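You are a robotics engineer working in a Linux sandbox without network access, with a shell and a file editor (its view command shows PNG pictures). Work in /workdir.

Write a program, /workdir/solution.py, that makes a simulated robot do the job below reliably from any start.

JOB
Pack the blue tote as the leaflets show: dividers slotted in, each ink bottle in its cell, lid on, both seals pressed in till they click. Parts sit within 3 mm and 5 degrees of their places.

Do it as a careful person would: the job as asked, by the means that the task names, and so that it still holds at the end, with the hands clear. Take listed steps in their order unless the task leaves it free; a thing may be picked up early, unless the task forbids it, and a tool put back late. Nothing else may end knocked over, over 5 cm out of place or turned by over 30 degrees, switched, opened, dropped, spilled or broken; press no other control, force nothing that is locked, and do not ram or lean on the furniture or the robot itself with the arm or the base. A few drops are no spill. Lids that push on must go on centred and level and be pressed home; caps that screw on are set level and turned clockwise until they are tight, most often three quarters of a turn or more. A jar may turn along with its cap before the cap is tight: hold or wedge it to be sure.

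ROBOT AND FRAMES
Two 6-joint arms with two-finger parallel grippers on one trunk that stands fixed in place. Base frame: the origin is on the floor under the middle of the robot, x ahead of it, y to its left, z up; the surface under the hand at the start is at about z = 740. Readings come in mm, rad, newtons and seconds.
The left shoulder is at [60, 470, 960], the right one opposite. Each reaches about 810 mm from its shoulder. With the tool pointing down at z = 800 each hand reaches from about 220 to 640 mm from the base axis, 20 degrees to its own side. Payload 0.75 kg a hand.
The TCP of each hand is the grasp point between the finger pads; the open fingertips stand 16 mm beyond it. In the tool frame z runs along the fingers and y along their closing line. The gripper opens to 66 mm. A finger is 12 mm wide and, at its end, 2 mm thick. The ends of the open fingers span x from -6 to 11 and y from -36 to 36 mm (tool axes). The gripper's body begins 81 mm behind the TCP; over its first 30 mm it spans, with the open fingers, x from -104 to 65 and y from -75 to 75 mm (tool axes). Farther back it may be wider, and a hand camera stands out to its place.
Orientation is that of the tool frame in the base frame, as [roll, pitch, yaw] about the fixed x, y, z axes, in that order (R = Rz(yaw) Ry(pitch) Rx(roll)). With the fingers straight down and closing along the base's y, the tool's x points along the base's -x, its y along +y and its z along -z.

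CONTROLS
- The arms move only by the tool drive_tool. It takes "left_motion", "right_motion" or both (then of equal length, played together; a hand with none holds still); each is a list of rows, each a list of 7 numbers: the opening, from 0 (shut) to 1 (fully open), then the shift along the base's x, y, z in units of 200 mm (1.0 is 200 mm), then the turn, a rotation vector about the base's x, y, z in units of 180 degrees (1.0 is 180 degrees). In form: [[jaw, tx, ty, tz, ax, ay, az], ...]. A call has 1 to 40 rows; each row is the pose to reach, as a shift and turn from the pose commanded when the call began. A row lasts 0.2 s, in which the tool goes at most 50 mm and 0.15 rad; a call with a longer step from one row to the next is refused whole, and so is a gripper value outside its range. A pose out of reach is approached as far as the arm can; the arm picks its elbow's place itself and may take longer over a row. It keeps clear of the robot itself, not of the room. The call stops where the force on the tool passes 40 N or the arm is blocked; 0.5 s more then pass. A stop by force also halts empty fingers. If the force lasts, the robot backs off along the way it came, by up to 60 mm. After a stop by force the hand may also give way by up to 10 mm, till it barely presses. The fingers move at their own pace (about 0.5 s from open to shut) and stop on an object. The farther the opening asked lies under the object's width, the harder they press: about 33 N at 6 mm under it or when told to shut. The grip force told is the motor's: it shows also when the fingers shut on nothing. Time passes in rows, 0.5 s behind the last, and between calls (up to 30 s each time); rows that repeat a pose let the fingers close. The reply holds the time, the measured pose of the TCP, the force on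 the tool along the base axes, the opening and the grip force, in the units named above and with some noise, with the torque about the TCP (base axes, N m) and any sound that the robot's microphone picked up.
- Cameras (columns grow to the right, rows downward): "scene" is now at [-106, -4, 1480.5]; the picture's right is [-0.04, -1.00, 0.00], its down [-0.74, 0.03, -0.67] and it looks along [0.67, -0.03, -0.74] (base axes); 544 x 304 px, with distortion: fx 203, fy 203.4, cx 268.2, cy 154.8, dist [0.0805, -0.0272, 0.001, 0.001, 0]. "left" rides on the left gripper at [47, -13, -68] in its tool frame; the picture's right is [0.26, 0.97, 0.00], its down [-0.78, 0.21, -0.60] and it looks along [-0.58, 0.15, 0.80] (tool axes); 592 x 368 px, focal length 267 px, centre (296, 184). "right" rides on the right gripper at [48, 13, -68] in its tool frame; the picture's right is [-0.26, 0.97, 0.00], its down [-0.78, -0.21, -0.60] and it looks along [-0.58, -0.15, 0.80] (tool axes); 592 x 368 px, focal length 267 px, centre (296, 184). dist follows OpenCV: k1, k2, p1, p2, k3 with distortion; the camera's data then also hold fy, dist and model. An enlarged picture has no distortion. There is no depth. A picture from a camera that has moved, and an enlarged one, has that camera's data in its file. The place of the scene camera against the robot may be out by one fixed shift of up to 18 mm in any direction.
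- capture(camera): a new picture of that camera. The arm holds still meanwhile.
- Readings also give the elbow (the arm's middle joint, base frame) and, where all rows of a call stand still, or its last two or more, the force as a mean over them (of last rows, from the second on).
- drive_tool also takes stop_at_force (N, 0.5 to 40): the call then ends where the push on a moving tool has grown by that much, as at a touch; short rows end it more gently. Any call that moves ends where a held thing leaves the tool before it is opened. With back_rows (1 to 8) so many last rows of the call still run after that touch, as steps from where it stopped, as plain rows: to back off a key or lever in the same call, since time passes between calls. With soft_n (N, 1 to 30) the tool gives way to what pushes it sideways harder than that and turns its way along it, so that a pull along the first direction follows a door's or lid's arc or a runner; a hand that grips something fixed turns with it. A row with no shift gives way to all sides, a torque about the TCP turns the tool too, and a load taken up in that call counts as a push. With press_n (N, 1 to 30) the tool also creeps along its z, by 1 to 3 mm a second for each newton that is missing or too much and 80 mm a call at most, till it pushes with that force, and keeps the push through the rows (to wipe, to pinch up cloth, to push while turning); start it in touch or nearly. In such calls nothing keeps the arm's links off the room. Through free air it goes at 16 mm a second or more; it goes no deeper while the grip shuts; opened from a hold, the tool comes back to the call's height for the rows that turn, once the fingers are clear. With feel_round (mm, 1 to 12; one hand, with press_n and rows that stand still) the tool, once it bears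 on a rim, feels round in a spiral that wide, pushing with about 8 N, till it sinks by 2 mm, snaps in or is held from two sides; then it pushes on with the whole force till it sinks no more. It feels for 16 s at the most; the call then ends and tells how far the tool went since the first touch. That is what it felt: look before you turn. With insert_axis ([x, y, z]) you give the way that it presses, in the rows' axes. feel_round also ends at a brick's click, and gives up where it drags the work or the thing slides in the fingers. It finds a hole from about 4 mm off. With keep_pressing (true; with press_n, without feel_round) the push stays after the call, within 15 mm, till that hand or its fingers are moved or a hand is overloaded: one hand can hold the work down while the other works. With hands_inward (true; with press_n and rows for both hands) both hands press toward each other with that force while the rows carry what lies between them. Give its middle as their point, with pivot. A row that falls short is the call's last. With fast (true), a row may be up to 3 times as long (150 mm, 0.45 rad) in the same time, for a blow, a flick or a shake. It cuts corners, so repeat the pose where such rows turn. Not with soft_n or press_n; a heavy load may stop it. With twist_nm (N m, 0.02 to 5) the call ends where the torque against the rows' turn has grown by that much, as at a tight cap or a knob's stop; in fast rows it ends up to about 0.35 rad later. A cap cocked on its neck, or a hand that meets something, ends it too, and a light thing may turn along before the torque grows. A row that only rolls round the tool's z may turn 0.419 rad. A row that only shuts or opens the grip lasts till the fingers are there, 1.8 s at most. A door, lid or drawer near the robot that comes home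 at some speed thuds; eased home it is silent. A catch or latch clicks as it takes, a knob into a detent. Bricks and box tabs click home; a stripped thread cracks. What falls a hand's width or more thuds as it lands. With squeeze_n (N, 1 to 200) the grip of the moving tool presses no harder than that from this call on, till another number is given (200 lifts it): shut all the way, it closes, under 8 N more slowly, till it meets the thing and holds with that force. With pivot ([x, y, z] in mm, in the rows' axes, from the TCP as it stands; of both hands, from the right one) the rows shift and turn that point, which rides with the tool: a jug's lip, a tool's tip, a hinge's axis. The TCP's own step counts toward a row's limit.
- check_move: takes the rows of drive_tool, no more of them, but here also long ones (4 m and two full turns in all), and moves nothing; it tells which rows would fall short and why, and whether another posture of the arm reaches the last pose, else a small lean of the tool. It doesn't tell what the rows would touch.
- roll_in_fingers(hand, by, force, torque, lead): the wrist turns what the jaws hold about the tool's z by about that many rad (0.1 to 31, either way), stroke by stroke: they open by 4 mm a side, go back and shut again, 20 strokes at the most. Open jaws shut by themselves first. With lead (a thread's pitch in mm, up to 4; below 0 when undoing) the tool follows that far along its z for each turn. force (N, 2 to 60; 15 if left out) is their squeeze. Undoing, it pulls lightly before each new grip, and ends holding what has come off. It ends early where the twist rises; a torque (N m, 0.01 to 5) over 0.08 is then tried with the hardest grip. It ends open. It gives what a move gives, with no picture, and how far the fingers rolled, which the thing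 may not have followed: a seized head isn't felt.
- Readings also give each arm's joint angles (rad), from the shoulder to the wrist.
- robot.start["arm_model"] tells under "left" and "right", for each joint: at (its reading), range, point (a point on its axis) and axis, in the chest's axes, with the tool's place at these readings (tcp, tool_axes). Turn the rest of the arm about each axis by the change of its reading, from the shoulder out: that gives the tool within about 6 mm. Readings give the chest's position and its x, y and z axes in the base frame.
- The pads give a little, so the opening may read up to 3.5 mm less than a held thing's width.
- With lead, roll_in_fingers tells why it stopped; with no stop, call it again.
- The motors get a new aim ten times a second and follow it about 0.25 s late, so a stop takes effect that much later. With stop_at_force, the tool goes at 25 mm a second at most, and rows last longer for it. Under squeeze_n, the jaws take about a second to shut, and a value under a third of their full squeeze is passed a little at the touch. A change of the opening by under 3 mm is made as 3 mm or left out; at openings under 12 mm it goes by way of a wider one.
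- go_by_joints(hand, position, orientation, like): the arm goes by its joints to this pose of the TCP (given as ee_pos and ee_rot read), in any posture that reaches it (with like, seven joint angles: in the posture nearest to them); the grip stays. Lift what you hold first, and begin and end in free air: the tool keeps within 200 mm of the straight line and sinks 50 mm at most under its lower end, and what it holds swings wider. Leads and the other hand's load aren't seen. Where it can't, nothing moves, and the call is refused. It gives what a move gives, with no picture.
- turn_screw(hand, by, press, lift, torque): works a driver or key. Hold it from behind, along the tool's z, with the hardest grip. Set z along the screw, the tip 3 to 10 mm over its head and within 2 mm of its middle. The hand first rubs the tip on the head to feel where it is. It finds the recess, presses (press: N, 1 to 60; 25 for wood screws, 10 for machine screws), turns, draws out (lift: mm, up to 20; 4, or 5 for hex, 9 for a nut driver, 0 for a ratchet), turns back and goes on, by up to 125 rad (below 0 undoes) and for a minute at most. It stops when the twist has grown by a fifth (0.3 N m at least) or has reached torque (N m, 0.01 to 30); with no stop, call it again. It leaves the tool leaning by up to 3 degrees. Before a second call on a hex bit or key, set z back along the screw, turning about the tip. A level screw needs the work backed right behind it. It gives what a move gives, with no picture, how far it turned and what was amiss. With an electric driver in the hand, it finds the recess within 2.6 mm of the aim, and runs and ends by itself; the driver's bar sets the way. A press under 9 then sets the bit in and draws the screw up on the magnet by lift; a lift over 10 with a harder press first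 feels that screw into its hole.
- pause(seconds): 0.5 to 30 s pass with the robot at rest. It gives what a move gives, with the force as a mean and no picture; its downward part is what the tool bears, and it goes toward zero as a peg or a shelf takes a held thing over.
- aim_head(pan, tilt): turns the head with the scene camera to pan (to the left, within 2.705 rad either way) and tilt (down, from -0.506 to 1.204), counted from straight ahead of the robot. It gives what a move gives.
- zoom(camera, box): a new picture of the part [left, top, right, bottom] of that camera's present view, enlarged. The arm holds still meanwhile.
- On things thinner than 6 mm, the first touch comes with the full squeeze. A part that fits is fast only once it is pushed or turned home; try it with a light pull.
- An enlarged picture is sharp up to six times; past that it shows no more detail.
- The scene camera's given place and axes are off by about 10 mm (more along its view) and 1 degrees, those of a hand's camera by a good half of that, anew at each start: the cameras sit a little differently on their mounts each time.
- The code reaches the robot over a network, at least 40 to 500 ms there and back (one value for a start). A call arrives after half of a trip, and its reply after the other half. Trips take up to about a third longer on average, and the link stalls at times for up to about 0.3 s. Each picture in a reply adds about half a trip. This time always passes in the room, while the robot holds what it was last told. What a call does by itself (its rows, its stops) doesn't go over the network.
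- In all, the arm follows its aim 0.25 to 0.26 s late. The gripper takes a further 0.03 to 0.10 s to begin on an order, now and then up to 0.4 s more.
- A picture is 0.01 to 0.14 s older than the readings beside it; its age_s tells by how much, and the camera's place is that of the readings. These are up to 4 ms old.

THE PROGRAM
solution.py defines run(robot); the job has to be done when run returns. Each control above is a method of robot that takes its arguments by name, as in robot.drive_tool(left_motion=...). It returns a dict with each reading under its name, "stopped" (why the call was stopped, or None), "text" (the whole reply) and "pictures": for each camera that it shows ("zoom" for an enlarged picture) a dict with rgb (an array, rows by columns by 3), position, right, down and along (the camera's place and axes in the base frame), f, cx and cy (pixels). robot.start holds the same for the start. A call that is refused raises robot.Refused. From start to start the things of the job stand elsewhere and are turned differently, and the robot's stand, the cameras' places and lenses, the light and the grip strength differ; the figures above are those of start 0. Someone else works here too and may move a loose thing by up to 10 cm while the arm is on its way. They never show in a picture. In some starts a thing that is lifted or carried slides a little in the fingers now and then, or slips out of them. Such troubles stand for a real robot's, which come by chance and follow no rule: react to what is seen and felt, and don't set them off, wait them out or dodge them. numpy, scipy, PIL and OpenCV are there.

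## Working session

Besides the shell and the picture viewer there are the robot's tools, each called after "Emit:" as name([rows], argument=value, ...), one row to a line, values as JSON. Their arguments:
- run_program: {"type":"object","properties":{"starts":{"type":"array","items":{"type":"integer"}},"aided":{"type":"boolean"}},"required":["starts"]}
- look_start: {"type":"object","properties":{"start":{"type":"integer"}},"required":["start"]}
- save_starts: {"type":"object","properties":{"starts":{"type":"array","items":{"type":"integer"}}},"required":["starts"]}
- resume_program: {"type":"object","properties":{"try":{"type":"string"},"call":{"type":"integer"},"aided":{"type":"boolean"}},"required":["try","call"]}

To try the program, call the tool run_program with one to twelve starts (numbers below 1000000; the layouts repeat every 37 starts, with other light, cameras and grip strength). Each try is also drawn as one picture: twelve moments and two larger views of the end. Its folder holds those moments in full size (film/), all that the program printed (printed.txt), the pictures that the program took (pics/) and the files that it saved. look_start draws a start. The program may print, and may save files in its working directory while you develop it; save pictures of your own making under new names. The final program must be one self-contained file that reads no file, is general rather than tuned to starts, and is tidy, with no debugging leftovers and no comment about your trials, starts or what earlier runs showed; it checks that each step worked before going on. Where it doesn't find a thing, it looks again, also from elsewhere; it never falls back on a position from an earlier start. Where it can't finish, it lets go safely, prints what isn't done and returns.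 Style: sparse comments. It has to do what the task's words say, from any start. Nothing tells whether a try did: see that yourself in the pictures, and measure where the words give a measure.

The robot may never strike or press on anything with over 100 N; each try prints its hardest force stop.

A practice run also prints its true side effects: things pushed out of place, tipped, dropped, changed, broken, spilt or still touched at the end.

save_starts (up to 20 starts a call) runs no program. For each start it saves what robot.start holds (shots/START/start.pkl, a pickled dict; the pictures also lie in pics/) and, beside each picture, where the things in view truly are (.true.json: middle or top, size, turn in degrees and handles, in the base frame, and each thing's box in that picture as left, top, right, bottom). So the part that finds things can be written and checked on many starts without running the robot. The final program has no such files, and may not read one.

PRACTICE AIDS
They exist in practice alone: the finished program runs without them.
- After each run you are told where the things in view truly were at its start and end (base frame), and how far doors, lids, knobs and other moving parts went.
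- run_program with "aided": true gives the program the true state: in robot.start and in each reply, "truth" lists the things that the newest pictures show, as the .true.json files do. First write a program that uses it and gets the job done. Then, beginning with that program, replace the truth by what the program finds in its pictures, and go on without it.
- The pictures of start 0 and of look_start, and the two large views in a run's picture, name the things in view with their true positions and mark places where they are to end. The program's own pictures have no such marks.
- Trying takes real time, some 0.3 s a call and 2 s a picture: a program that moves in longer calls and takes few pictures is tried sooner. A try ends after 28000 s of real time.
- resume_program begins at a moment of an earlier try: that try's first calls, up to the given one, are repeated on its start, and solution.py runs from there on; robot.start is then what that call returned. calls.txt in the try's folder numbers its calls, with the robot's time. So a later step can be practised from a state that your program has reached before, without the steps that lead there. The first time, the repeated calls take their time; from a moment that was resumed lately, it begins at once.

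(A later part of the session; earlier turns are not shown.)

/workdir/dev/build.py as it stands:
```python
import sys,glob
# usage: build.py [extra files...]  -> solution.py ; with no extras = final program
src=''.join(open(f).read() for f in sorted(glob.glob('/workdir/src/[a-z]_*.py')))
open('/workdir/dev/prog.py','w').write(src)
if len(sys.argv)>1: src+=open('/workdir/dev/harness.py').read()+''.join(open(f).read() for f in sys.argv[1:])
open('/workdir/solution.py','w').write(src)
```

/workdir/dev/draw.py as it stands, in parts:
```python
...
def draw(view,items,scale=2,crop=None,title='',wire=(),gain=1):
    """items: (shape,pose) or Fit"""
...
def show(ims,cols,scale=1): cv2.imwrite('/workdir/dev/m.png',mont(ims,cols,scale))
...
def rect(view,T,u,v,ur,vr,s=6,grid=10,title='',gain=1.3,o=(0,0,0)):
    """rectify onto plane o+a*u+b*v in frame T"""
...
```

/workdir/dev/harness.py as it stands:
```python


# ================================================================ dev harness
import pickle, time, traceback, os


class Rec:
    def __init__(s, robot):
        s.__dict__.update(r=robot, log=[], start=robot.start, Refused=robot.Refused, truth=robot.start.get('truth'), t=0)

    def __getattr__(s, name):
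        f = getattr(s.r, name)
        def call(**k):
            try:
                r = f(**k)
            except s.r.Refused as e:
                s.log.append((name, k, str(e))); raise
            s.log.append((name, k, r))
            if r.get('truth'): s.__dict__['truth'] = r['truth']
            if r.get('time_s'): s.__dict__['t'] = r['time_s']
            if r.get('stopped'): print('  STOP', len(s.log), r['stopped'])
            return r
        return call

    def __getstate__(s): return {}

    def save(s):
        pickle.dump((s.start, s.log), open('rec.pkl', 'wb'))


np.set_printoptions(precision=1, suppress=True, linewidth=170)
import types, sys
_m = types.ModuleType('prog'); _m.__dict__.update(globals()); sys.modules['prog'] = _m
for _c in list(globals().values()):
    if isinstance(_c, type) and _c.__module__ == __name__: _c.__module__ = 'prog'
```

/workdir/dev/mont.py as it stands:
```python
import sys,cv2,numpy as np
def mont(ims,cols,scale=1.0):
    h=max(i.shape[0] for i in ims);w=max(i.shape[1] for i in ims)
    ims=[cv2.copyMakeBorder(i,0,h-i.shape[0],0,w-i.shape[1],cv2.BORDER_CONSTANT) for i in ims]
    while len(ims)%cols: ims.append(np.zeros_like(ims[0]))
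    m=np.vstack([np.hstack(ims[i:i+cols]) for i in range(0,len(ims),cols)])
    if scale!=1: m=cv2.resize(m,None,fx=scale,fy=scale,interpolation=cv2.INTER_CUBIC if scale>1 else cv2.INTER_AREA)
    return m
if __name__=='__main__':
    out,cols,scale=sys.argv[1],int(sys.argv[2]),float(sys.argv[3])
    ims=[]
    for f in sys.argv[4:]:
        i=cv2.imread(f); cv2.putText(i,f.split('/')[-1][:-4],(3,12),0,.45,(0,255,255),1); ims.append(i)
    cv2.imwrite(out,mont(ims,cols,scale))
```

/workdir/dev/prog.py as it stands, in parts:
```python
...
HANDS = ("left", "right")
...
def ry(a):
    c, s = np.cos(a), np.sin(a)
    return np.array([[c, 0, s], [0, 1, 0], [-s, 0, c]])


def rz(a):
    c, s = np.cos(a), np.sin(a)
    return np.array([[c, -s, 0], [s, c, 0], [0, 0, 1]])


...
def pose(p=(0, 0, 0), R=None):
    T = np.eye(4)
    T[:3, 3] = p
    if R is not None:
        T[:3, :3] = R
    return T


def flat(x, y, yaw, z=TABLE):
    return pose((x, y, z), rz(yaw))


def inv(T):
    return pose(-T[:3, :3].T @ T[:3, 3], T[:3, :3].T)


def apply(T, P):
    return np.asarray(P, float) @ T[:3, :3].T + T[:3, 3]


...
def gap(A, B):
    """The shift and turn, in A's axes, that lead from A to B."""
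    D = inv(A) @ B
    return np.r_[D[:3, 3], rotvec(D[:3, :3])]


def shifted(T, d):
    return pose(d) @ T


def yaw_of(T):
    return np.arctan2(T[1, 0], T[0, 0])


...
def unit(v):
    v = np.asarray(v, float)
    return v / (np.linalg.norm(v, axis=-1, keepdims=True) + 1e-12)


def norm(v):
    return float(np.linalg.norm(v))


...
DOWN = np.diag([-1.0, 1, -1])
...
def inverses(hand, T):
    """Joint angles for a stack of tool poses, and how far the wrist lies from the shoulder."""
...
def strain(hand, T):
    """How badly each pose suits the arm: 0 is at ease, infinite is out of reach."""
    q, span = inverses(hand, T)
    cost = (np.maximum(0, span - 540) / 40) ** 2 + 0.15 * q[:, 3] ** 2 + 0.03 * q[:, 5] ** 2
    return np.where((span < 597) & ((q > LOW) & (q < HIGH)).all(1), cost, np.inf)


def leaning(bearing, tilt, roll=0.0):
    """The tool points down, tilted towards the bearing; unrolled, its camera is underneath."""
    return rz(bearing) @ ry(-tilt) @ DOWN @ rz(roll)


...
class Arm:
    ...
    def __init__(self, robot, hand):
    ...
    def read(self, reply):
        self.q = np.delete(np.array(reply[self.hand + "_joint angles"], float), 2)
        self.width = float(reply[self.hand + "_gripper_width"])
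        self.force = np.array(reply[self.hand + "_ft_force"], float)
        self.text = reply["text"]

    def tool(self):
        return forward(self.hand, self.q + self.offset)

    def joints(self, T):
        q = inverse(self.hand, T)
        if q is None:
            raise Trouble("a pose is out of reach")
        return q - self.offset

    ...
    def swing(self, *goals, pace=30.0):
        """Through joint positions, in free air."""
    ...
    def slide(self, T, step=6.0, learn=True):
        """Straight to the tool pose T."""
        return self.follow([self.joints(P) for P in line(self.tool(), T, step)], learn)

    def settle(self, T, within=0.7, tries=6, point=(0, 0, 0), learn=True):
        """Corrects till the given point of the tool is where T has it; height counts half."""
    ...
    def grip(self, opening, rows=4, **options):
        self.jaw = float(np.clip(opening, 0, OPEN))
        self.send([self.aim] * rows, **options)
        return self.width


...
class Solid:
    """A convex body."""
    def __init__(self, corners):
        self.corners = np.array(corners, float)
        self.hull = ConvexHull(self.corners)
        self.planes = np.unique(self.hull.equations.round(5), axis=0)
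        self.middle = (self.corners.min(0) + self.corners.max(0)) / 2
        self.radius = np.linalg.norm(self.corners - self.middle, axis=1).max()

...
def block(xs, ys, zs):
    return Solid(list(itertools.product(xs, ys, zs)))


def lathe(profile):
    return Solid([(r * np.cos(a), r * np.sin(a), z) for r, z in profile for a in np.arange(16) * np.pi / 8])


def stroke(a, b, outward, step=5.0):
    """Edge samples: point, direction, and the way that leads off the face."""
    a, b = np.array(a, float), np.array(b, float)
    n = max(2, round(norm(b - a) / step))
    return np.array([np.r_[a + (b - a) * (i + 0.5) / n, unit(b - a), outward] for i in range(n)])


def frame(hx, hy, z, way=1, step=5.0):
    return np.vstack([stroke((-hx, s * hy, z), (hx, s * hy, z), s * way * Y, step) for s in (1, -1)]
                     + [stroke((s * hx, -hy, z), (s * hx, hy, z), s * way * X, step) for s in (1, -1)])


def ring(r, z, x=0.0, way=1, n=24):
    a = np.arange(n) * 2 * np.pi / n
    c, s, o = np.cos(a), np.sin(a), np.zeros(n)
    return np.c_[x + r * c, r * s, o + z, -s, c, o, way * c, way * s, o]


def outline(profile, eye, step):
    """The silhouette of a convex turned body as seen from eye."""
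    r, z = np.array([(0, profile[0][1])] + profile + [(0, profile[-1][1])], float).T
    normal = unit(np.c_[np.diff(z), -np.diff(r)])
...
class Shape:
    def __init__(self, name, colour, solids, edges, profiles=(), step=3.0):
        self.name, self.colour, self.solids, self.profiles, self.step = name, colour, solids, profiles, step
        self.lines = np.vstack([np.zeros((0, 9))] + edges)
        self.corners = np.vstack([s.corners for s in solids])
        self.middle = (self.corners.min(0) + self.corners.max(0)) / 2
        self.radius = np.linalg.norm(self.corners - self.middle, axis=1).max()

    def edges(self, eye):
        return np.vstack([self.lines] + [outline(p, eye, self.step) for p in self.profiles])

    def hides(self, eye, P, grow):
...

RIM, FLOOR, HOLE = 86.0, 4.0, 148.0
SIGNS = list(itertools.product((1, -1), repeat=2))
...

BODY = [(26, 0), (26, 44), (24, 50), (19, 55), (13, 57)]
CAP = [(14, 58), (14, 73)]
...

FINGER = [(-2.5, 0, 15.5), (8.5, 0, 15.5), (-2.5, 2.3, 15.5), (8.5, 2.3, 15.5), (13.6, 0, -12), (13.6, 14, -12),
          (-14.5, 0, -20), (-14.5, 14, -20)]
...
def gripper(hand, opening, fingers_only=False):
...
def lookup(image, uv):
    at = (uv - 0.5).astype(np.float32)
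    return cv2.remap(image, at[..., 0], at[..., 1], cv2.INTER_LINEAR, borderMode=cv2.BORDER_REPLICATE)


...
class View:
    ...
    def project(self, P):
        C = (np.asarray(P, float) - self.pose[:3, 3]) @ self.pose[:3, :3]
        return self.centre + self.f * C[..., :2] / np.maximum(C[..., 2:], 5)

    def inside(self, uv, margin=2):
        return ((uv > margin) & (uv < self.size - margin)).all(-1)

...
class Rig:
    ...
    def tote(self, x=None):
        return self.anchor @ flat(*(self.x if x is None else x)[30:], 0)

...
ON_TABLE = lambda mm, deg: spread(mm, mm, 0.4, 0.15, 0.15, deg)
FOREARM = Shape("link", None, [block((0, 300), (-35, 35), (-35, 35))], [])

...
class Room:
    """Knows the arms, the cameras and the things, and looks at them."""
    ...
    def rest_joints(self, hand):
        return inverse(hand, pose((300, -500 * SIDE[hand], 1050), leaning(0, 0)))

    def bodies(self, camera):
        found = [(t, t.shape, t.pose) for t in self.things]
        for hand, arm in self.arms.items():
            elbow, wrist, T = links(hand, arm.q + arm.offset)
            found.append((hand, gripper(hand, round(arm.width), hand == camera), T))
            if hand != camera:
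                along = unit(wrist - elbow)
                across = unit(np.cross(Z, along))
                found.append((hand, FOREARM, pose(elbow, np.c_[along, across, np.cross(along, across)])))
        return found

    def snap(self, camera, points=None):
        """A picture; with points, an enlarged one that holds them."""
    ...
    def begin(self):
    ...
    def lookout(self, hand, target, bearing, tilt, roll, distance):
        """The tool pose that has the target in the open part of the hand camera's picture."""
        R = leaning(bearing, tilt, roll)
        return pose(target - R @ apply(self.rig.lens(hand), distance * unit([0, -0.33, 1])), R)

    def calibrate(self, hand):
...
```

View /workdir/dev/m.png

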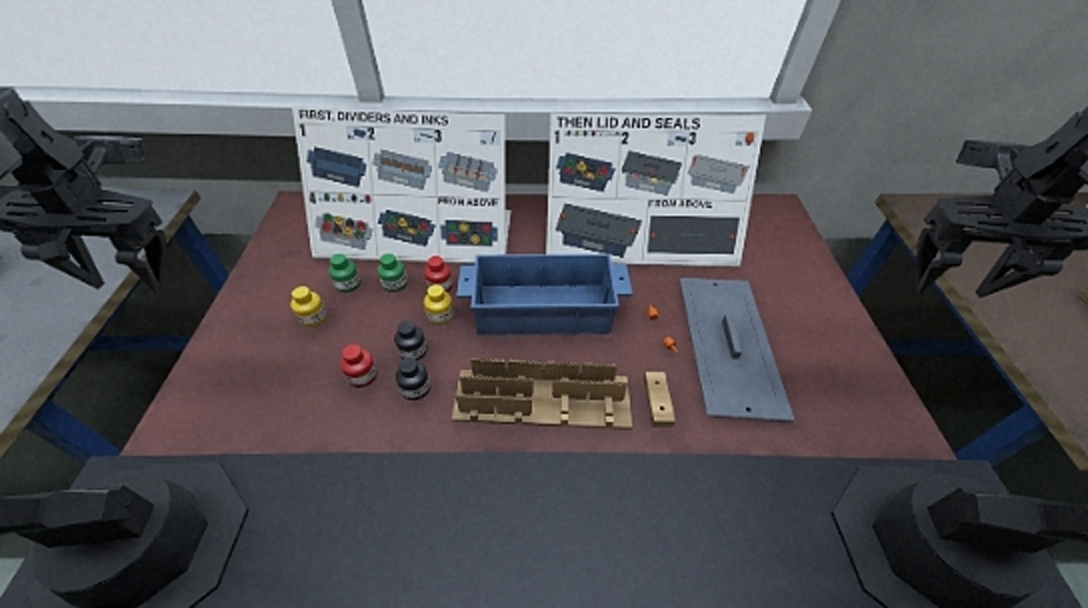

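View /workdir/runs/017_start43/film.png

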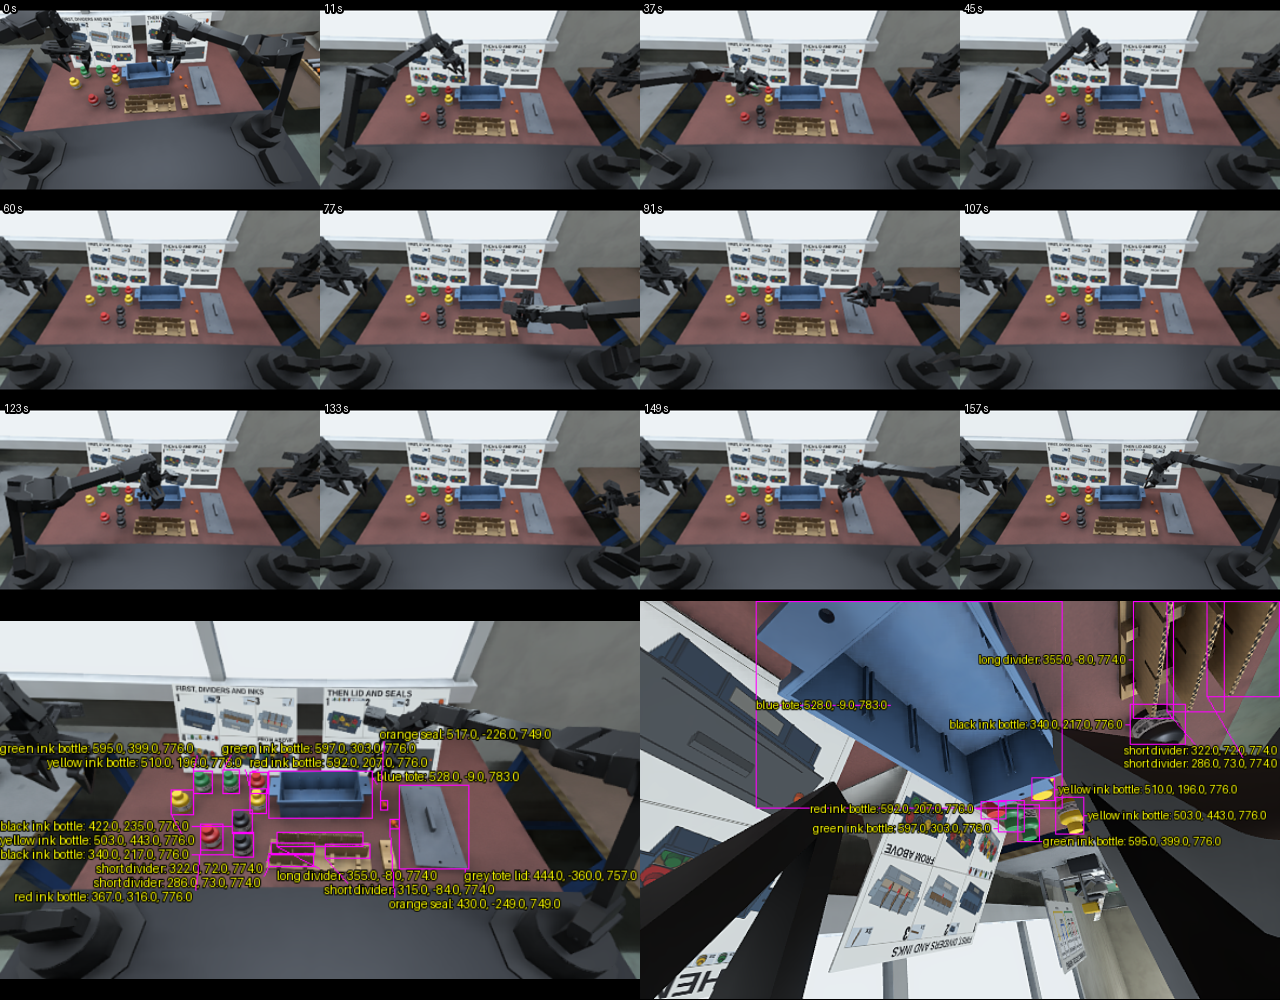

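```bash
cd /workdir
python - <<'E'
import re
s=open('src/c_shapes.py').read()
s=s.replace('''def stroke(a, b, outward, step=5.0):
    """Edge samples: point, direction, and the way that leads off the face."""
    a, b = np.array(a, float), np.array(b, float)
    n = max(2, round(norm(b - a) / step))
    return np.array([np.r_[a + (b - a) * (i + 0.5) / n, unit(b - a), outward] for i in range(n)])
''','''def stroke(a, b, outward, step=5.0):
    """Edge samples: point, direction, and the way that leads off the face."""
    a, b = np.array(a, float), np.array(b, float)
    n = max(1, round(norm(b - a) / step))
    return np.array([np.r_[a + (b - a) * (i + 0.5) / n, unit(b - a), outward] for i in range(n)])


def rims(corners, across, step=4.0):
    """Both rims of a plate, each sample with the normals of its two faces; the corners run round across."""
    corners, rows = np.array(corners, float), []
    for a, b in zip(corners, np.roll(corners, -1, 0)):
        side = unit(np.cross(b - a, across))
        for d in (across, -across):
            samples = stroke(a + d, b + d, unit(side + unit(d)), step)
            rows.append(np.c_[samples, np.tile(np.r_[side, unit(d)], (len(samples), 1))])
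    return np.vstack(rows)


def slab(hx, hy, low, high, step=5.0):
    return rims([(x, y, (low + high) / 2) for x, y in ((-hx, -hy), (hx, -hy), (hx, hy), (-hx, hy))], Z * (high - low) / 2, step)
''')
s=s.replace('''    def __init__(self, name, colour, solids, edges, profiles=(), step=3.0):
        self.name, self.colour, self.solids, self.profiles, self.step = name, colour, solids, profiles, step
        self.lines = np.vstack([np.zeros((0, 9))] + edges)
''','''    def __init__(self, name, colour, solids, edges=(), plates=(), profiles=(), step=3.0):
        self.name, self.colour, self.solids, self.profiles, self.step = name, colour, solids, profiles, step
        self.lines, self.plates = np.vstack([np.zeros((0, 9)), *edges]), np.vstack([np.zeros((0, 15)), *plates])
''')
s=s.replace('''        return np.vstack([self.lines] + [outline(p, eye, self.step) for p in self.profiles])
''','''        P, ray = self.plates, eye - self.plates[:, :3]
        contour = (P[:, 9:12] * ray).sum(1) * (P[:, 12:] * ray).sum(1) < 0
        return np.vstack([self.lines, P[contour, :9]] + [outline(p, eye, self.step) for p in self.profiles])
''')
a=s.index('BODY = [(26'); b=s.index('FINGER = [')
s=s[:a]+'''BODY = [(25, 0), (26, 1.2), (26, 44), (24.6, 47), (20, 50), (13, 53.5)]
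CAP = [(15, 53.3), (15, 72.6)]
BOTTLE = {c: Shape(c + " bottle", c, [lathe(BODY), lathe(CAP)], profiles=[BODY, CAP])
          for c in ("green", "yellow", "black", "red")}
HEAD, STEM = [(9, 16), (9, 30.4), (7.6, 32)], [(1.5, 0), (3, 3), (3, 16)]
SEAL = Shape("seal", "orange", [lathe(HEAD), lathe(STEM)], profiles=[HEAD, STEM], step=1.2)
LID = Shape("lid", "grey", [block((-162, 162), (-70, 70), (8, 12)), block((-44.5, 44.5), (-6.2, 6.2), (12, 34)),
                            block((-127, 127), (-63, 63), (0, 8))],
            [frame(44.5, 6.2, 34), ring(3.9, 12, HOLE, -1, 12), ring(3.9, 12, -HOLE, -1, 12)], [slab(162, 70, 8, 12)])
RACK = Shape("rack", "card", [block((-150, 150), (-50, 50), (0, 8))]
             + [block((x - 6, x + 6), (-48, 48), (8, 20)) for x in (-113, -39, 39, 113)], plates=[slab(150, 50, 0, 8)])
HOLDER = Shape("holder", "card", [block((-48, 48), (-17, 17), (0, 22))], plates=[slab(48, 17, 0, 22, 3)])


def divider(name, half, bottom, top):
    corners = [(-half, 8), (3 - half, 0), *bottom, (half - 3, 0), (half, 8), (half, 52), *top, (-half, 52)]
    solid = Solid([(x, y, z) for x, z in corners for y in (-2, 2)])
    return Shape(name, "card", [solid], plates=[rims([(x, 0, z) for x, z in corners], -2 * Y, 3)])


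LONG = divider("long divider", 125, [], [(x + d, z) for x in (PITCH, 0, -PITCH)
                                         for d, z in ((4, 52), (2.4, 49), (2.4, 26), (-2.4, 26), (-2.4, 49), (-4, 52))])
SHORT = divider("short divider", 61, [(-4.5, 0), (-2.4, 3), (-2.4, 27), (2.4, 27), (2.4, 3), (4.5, 0)], [])
TRUNK = Shape("trunk", None, [block((-300, 180), (-640, 640), (700, 840))])

'''+s[b:]
s=s.replace("RIM, FLOOR, HOLE = 86.0, 4.0, 148.0","RIM, FLOOR, HOLE, PITCH = 86.0, 3.0, 148.0, 64.0")
open('src/c_shapes.py','w').write(s)
s=open('src/e_room.py').read()
s=s.replace('(-35, 35))], [])','(-35, 35))])')
s=s.replace('found = [(t, t.shape, t.pose) for t in self.things]','found = [(t, t.shape, t.pose) for t in self.things] + [("trunk", TRUNK, np.eye(4))]')
open('src/e_room.py','w').write(s)
E
cat > dev/x_common.py <<'E'


def truth_of(R):
    out = {}
    for r in [R.start] + [r for n, k, r in R.log if isinstance(r, dict)]:
        for t in r.get('truth') or []:
            out[(t['name'], tuple(np.round(np.array(t['centre']) / 8)))] = t
    return list(out.values())


def cube(c, r):
    return np.asarray(c, float) + np.array(list(itertools.product((-r, r), repeat=3)))


def checkpoint(room):
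    robot = room.robot
    room.robot = None
    for a in room.arms.values(): a.robot = None
    pickle.dump(room, open('room.pkl', 'wb'))
    room.robot = robot
    for a in room.arms.values(): a.robot = robot
    print('checkpoint at call', len(robot.log))


def restore(R, path):
    room = pickle.load(open(path, 'rb'))
    room.robot = R
    for a in room.arms.values(): a.robot = R
    return room
E
cat > dev/x_1.py <<'E'
def run(robot):
    R=Rec(robot); V=[]
    try:
        room=Room(R); room.begin()
        for h in HANDS: room.calibrate(h)
        checkpoint(room)
        print(os.getcwd(), os.path.exists('/workdir/dev/prog.py'))
        L,A=room.arms['left'],room.arms['right']
        # gripper portraits
        c=np.array([380,-20,1020.])
        L.swing(L.joints(room.lookout('left',c+[0,0,40],-1.1,1.15,0,400)),pace=40)
        for roll,jaw in ((0,66),(np.pi/2,66),(2.9,30),(-np.pi/2,4)):
            A.jaw=jaw; A.swing(A.joints(pose(c-[0,60,0],leaning(0.9,0.2,roll))),pace=40); A.grip(jaw)
            P=apply(A.tool(),cube((0,0,-70),90))
            V.append(('g',room.snap('left',P),A.tool(),A.width)); V.append(('g',room.snap('scene',P),A.tool(),A.width))
        L.swing(room.rest_joints('left'),pace=40)
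        T=room.tote.pose
        p=apply(T,(-32,67,RIM-6)); print(p)
        G=pose(p,rz(yaw_of(T))@ry(-0.1)@DOWN); print(strain('right',G[None]))
        A.jaw=30; A.swing(A.joints(shifted(G,60*Z))); A.slide(G); print(A.settle(G)); print('w',A.grip(0,6),A.force)
        for d in ((0,-40,0),(0,-80,0),(-20,-80,0)):
            A.slide(shifted(G,d),learn=False); print(gap(shifted(G,d),A.tool())*[1,1,1,57,57,57],A.force,A.width)
        A.grip(30); A.slide(shifted(A.tool(),60*Z)); A.jaw=66; A.swing(room.rest_joints('right'))
        V.append(('o',room.snap('scene',cube(T[:3,3],150)),None,0))
        pickle.dump(V,open('out.pkl','wb'))
    except Exception: traceback.print_exc()
    R.save()
E
python dev/build.py dev/x_common.py dev/x_1.py && cd dev && python -c "
from prog import *
T=flat(528,-9,np.pi/2); p=apply(T,(-32,67,RIM-6)); G=pose(p,rz(yaw_of(T))@ry(-0.1)@DOWN); print(p,inverses('right',G[None]))
c=np.array([380,-20,1020.])
for roll in (0,1.57,2.9,-1.57): print(inverses('right',pose(c-[0,60,0],leaning(0.9,0.2,roll))[None]))
"
```

```text
[461. -41. 820.] (array([[ 0.79533951,  0.95774012,  0.83055191,  0.07296077,  1.28250071,
        -0.79373127]]), array([575.83265286]))
(array([[ 0.88227774,  0.37144864,  1.20583277,  0.00359708,  1.36434311,
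        -0.01810643]]), array([530.54092076]))
(array([[0.88227774, 0.37144864, 1.20583277, 0.00359708, 1.36434311,
        1.55189357]]), array([530.54092076]))
(array([[0.88227774, 0.37144864, 1.20583277, 0.00359708, 1.36434311,
        2.88189357]]), array([530.54092076]))
(array([[ 0.88227774,  0.37144864,  1.20583277,  0.00359708,  1.36434311,
        -1.58810643]]), array([530.54092076]))
```

Emit:
run_program(starts=[43])

```text
start 43: the program ran to its end; ended at 180 s after 70 calls; force stops 0; side effects: none; picture: runs/018_start43/film.png
truly, at the start (base frame, mm): blue tote middle [528.0, -9.0, 783.0], turned 91.0 degrees; long divider middle [355.0, -8.0, 774.0], turned -92.0 degrees; short divider middle [322.0, 72.0, 774.0], turned -92.0 degrees; short divider middle [315.0, -84.0, 774.0], turned -92.0 degrees; short divider middle [286.0, 73.0, 774.0], turned -92.0 degrees; red ink bottle middle [592.0, 207.0, 776.0], turned -50.0 degrees; black ink bottle middle [422.0, 235.0, 776.0], turned 96.0 degrees; yellow ink bottle middle [510.0, 196.0, 776.0], turned -90.0 degrees; green ink bottle middle [597.0, 303.0, 776.0], turned -153.0 degrees; green ink bottle middle [595.0, 399.0, 776.0], turned 83.0 degrees; yellow ink bottle middle [503.0, 443.0, 776.0], turned -77.0 degrees; black ink bottle middle [340.0, 217.0, 776.0], turned -90.0 degrees; red ink bottle middle [367.0, 316.0, 776.0], turned -66.0 degrees; grey tote lid middle [444.0, -360.0, 757.0], turned 177.0 degrees; orange seal middle [430.0, -249.0, 749.0], turned 25.0 degrees; orange seal middle [517.0, -226.0, 749.0], turned -173.0 degrees
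truly, at the end (base frame, mm): blue tote middle [511.0, -89.0, 783.0], turned 91.0 degrees; long divider middle [355.0, -8.0, 774.0], turned -92.0 degrees; short divider middle [322.0, 72.0, 774.0], turned -92.0 degrees; short divider middle [315.0, -84.0, 774.0], turned -92.0 degrees; short divider middle [286.0, 73.0, 774.0], turned -92.0 degrees; red ink bottle middle [592.0, 207.0, 776.0], turned -50.0 degrees; black ink bottle middle [422.0, 235.0, 776.0], turned 96.0 degrees; yellow ink bottle middle [510.0, 196.0, 776.0], turned -90.0 degrees; green ink bottle middle [597.0, 303.0, 776.0], turned -153.0 degrees; green ink bottle middle [595.0, 399.0, 776.0], turned 83.0 degrees; yellow ink bottle middle [503.0, 443.0, 776.0], turned -77.0 degrees; black ink bottle middle [340.0, 217.0, 776.0], turned -90.0 degrees; red ink bottle middle [367.0, 316.0, 776.0], turned -66.0 degrees; grey tote lid middle [444.0, -360.0, 757.0], turned 177.0 degrees; orange seal middle [430.0, -249.0, 749.0], turned 25.0 degrees; orange seal middle [517.0, -231.0, 749.0], turned -87.0 degrees
checkpoint at call 39
/workdir/runs/018_start43 True
[462.9 -39.9 820. ]
[0.9]
[ 0.2 -0.2  1.5]
w 7.6 [6.4 6.9 2. ]
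[-5.6  1.2 -1.   0.4 -0.4 -0.8] [ 9.9 13.   1.3] 7.6
[-5.7  2.6 -1.2  0.4 -0.4 -1. ] [-3.   0.   0.2] 7.6
[-1.4 -5.9 -2.8  0.9 -0.6 -0.2] [ 4.   2.2 -0.3] 7.4
```

```bash
cd /workdir/dev; cat > t.py <<'E'
from draw import *
V=pickle.load(open('/workdir/runs/018_start43/out.pkl','rb'))
ims=[draw(v,[],1.3,wire=[(gripper('right',round(w)),T)],gain=2) for t,v,T,w in V if t=='g']
show(ims,2)
E
python t.py
```

```text
(no output)
```

View /workdir/dev/m.png

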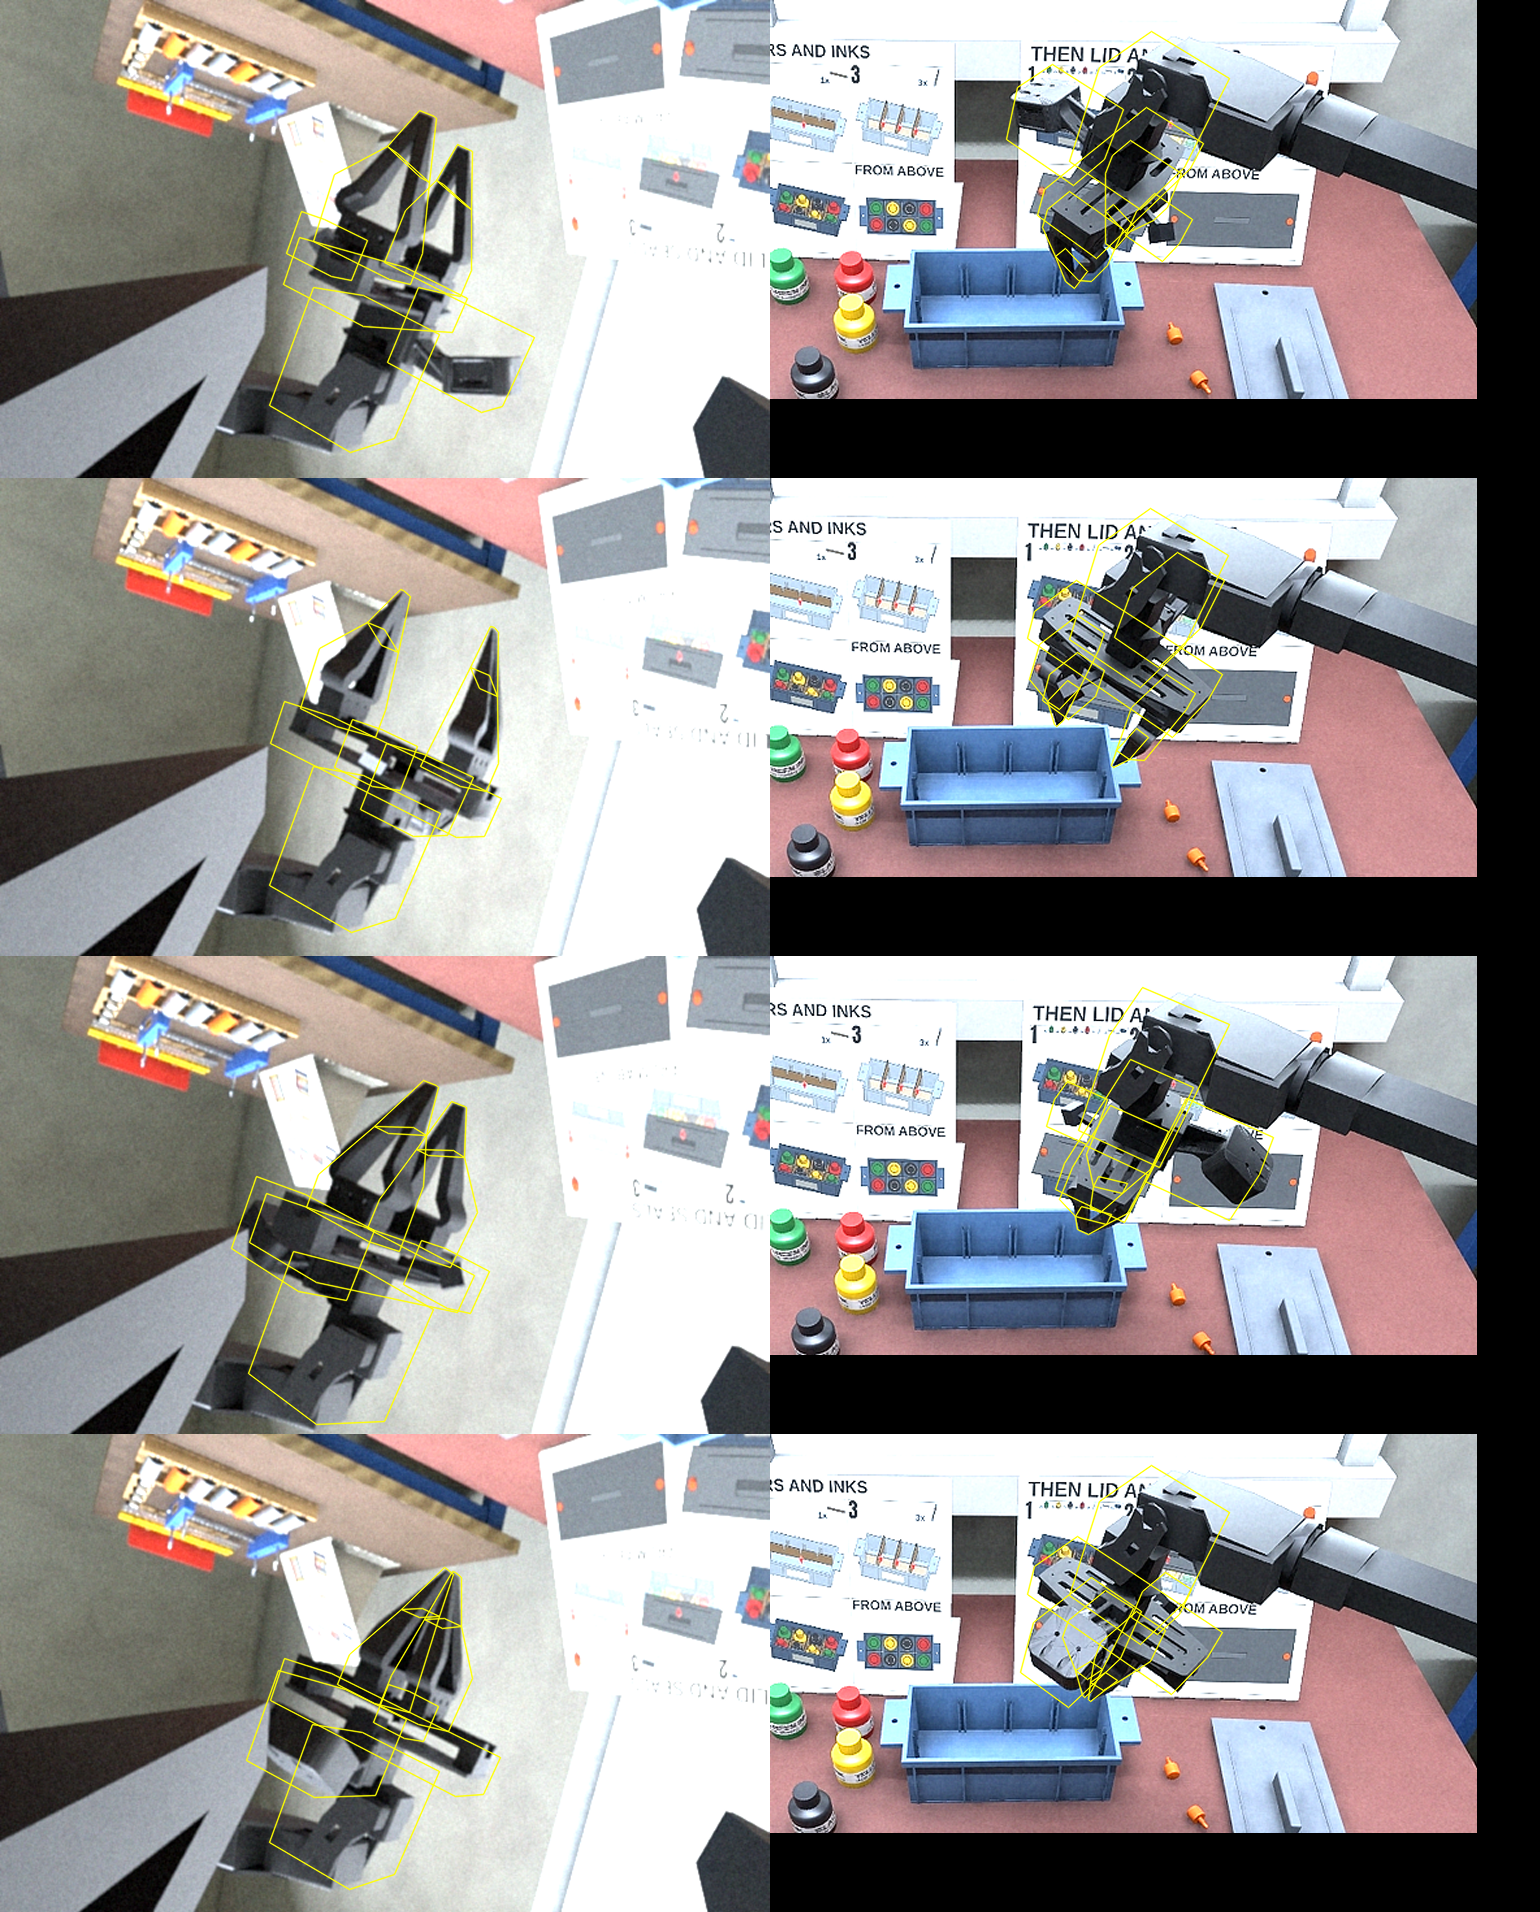

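```bash
cd /workdir && cat > dev/x_2.py <<'E'
def run(robot):
    R=Rec(robot); V=[]
    try:
        room=restore(R,'/workdir/runs/018_start43/room.pkl')
        L,A=room.arms['left'],room.arms['right']
        c=np.array([400,-40,1030.])
        L.swing(L.joints(room.lookout('left',c,-0.75,1.35,0,380)),pace=40)
        L.grip(66,10)
        P=cube(c+[0,0,5],36)
        V.append(('b',room.snap('left',P),None,0))
        d=unit(c-V[0][1].pose[:3,3]); print(d)
        for roll in np.arange(-4,4)*np.pi/4+0.4:
            Rm=leaning(np.arctan2(d[1],d[0])+np.pi/2,0.3,roll-0.4*0)
            T=pose(c-Rm@[0,0,-25],Rm)
            if strain('right',T[None])[0]>9: continue
            A.jaw=40; A.swing(A.joints(T),pace=40); A.grip(40)
            V.append(('g',room.snap('left',P),A.tool(),A.width))
        pickle.dump(V,open('out.pkl','wb'))
    except Exception: traceback.print_exc()
E
python dev/build.py dev/x_common.py dev/x_2.py; sed -n 38,41p runs/018_start43/calls.txt | cut -c1-150
```

```text
38 99.0 s capture
39 106.1 s drive_tool
40 110.7 s drive_tool
41 115.5 s drive_tool
```

Emit:
resume_program(try="018_start43", call=39)

```text
start 43: the program ran to its end; ended at 161 s after 28 calls; force stops 0; side effects: none; picture: runs/019_start43/film.png
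truly, at the start (base frame, mm): blue tote middle [528.0, -9.0, 783.0], turned 91.0 degrees; long divider middle [355.0, -8.0, 774.0], turned -92.0 degrees; short divider middle [322.0, 72.0, 774.0], turned -92.0 degrees; short divider middle [315.0, -84.0, 774.0], turned -92.0 degrees; short divider middle [286.0, 73.0, 774.0], turned -92.0 degrees; red ink bottle middle [592.0, 207.0, 776.0], turned -50.0 degrees; black ink bottle middle [422.0, 235.0, 776.0], turned 96.0 degrees; yellow ink bottle middle [510.0, 196.0, 776.0], turned -90.0 degrees; green ink bottle middle [597.0, 303.0, 776.0], turned -153.0 degrees; green ink bottle middle [595.0, 399.0, 776.0], turned 83.0 degrees; yellow ink bottle middle [503.0, 443.0, 776.0], turned -77.0 degrees; black ink bottle middle [340.0, 217.0, 776.0], turned -90.0 degrees; red ink bottle middle [367.0, 316.0, 776.0], turned -66.0 degrees; grey tote lid middle [444.0, -360.0, 757.0], turned 177.0 degrees; orange seal middle [430.0, -249.0, 749.0], turned 25.0 degrees; orange seal middle [517.0, -226.0, 749.0], turned -173.0 degrees
truly, at the end (base frame, mm): blue tote middle [528.0, -9.0, 783.0], turned 91.0 degrees; long divider middle [355.0, -8.0, 774.0], turned -92.0 degrees; short divider middle [322.0, 72.0, 774.0], turned -92.0 degrees; short divider middle [315.0, -84.0, 774.0], turned -92.0 degrees; short divider middle [286.0, 73.0, 774.0], turned -92.0 degrees; red ink bottle middle [592.0, 207.0, 776.0], turned -50.0 degrees; black ink bottle middle [422.0, 235.0, 776.0], turned 96.0 degrees; yellow ink bottle middle [510.0, 196.0, 776.0], turned -90.0 degrees; green ink bottle middle [597.0, 303.0, 776.0], turned -153.0 degrees; green ink bottle middle [595.0, 399.0, 776.0], turned 83.0 degrees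; yellow ink bottle middle [503.0, 443.0, 776.0], turned -77.0 degrees; black ink bottle middle [340.0, 217.0, 776.0], turned -90.0 degrees; red ink bottle middle [367.0, 316.0, 776.0], turned -66.0 degrees; grey tote lid middle [444.0, -360.0, 757.0], turned 177.0 degrees; orange seal middle [430.0, -249.0, 749.0], turned 25.0 degrees; orange seal middle [517.0, -226.0, 749.0], turned -173.0 degrees
[ 0.8 -0.6  0.1]
```

```bash
cd /workdir/dev && cat > t.py <<'E'
from draw import *
V=pickle.load(open('/workdir/runs/019_start43/out.pkl','rb'))
ims=[]
for t,v,T,w in V[1:]:
    eye=apply(inv(T),v.pose[:3,3]); u=unit(np.cross(Z,[eye[0],eye[1],0])); print(eye,w)
    ims.append(rect(v,T,u,-Z,(-50,50),(-20,60),4.8,title='eye %d u=%s'%(np.degrees(np.arctan2(eye[1],eye[0])),u[:2].round(2)),gain=2))
show(ims,3)
E
python t.py
```

```text
[-158.95 -342.34   10.99] 40.0
[-352.91 -131.65   10.95] 40.0
[-342.7   156.47   10.28] 40.0
[-132.42  352.47   10.57] 40.0
[157.27 342.33  10.11] 40.0
[353.94 131.46  10.95] 40.0
[ 342.64 -159.39   12.42] 40.0
[ 133.18 -351.73   11.82] 40.0
```

View /workdir/dev/m.png

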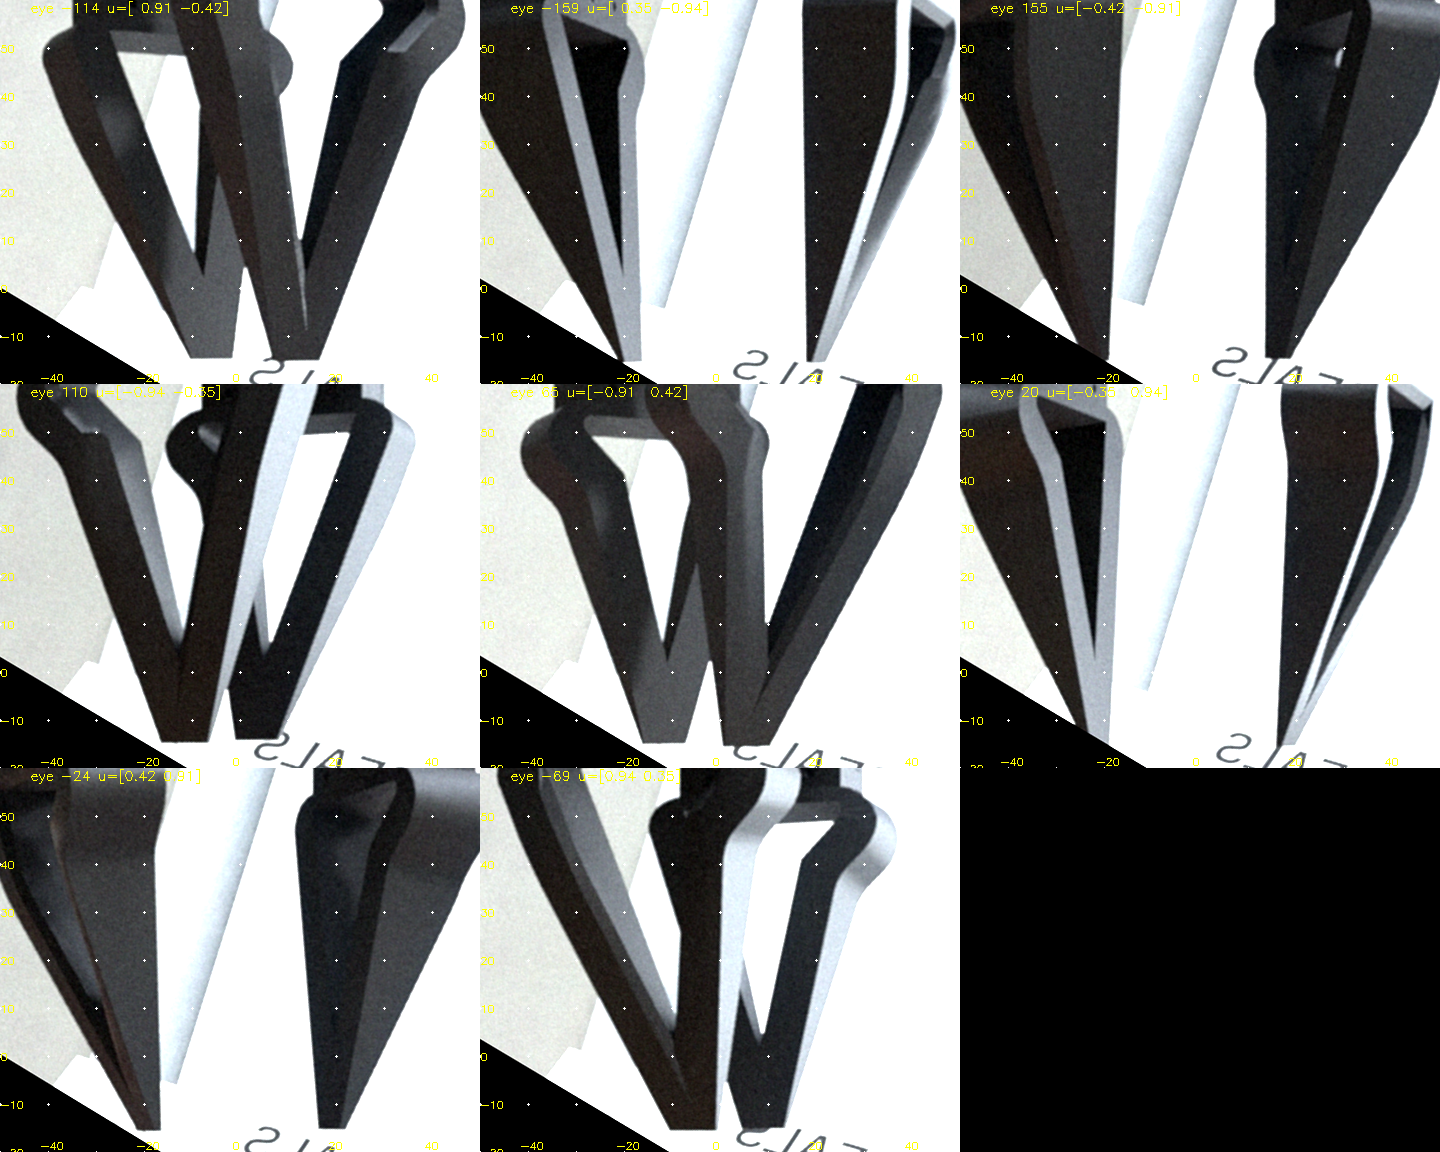

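```bash
cd /workdir/dev && cat > t.py <<'E'
from draw import *
V=pickle.load(open('/workdir/runs/019_start43/out.pkl','rb'))
bg=V[0][1].rgb.sum(2)
ims=[]
for z in (13,5,-5,-15,-25,-35,-47):
    xs=np.arange(-40,40,.25); ys=np.arange(-10,40,.25); row=[]
    keep=np.ones((len(ys),len(xs)),bool)
    for s in (1,-1):
        P=np.stack(np.broadcast_arrays(xs[None],s*(20+ys[:,None]),z*np.ones((1,1))),-1)
        k=np.ones_like(keep)
        for t,v,T,w in V[1:]:
            m=(v.rgb.sum(2)<0.85*np.minimum(bg,np.percentile(v.rgb.sum(2),75))).astype(np.float32)
            uv=v.project(apply(T,P)); k&=(lookup(m,uv)>.5)|~v.inside(uv)
        keep&=k
    pts=np.argwhere(keep)[:,::-1].astype(np.float32)*.25+[-40,-10]
    h=cv2.approxPolyDP(cv2.convexHull(pts.astype(np.float32)),0.7,True)[:,0]; print(z,[tuple(np.round(p,1).tolist()) for p in h])
    ims.append(cv2.cvtColor(keep[::-1].astype(np.uint8)*200+40,cv2.COLOR_GRAY2BGR))
show(ims,4)
E
python t.py
```

```text
13 [(8.199999809265137, 1.0), (3.5, 3.200000047683716), (-2.0, 1.5), (3.0, -1.0)]
5 [(10.199999809265137, 3.5), (9.199999809265137, 5.5), (2.5, 7.5), (-4.800000190734863, 5.199999809265137), (-5.5, 3.0), (-5.0, 1.7999999523162842), (3.0, -1.2000000476837158), (9.5, 1.5)]
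-5 [(13.5, 3.799999952316284), (11.199999809265137, 10.0), (2.0, 12.800000190734863), (-8.0, 10.0), (-10.5, 4.0), (1.2000000476837158, -1.2000000476837158)]
-15 [(15.800000190734863, 7.0), (13.199999809265137, 14.5), (0.5, 18.0), (-12.199999809265137, 14.0), (-15.0, 5.5), (0.5, -1.2000000476837158), (14.800000190734863, 4.199999809265137)]
-25 [(17.5, 12.0), (15.199999809265137, 18.799999237060547), (-1.0, 23.200000762939453), (-16.0, 18.5), (-18.200000762939453, 11.0), (-15.5, 5.0), (-8.5, 2.0), (8.800000190734863, 2.0), (15.199999809265137, 5.0)]
-35 [(20.0, 14.5), (16.799999237060547, 23.200000762939453), (11.800000190734863, 24.5), (-12.199999809265137, 24.799999237060547), (-19.5, 22.5), (-22.5, 13.5), (-19.5, 6.199999809265137), (-0.800000011920929, -1.7999999523162842), (16.799999237060547, 5.800000190734863)]
-47 [(28.5, 16.5), (25.5, 25.0), (17.200000762939453, 27.0), (-17.200000762939453, 26.5), (-24.0, 24.5), (-27.200000762939453, 15.0), (-23.5, 7.199999809265137), (-0.20000000298023224, -2.0), (25.0, 7.199999809265137)]
```

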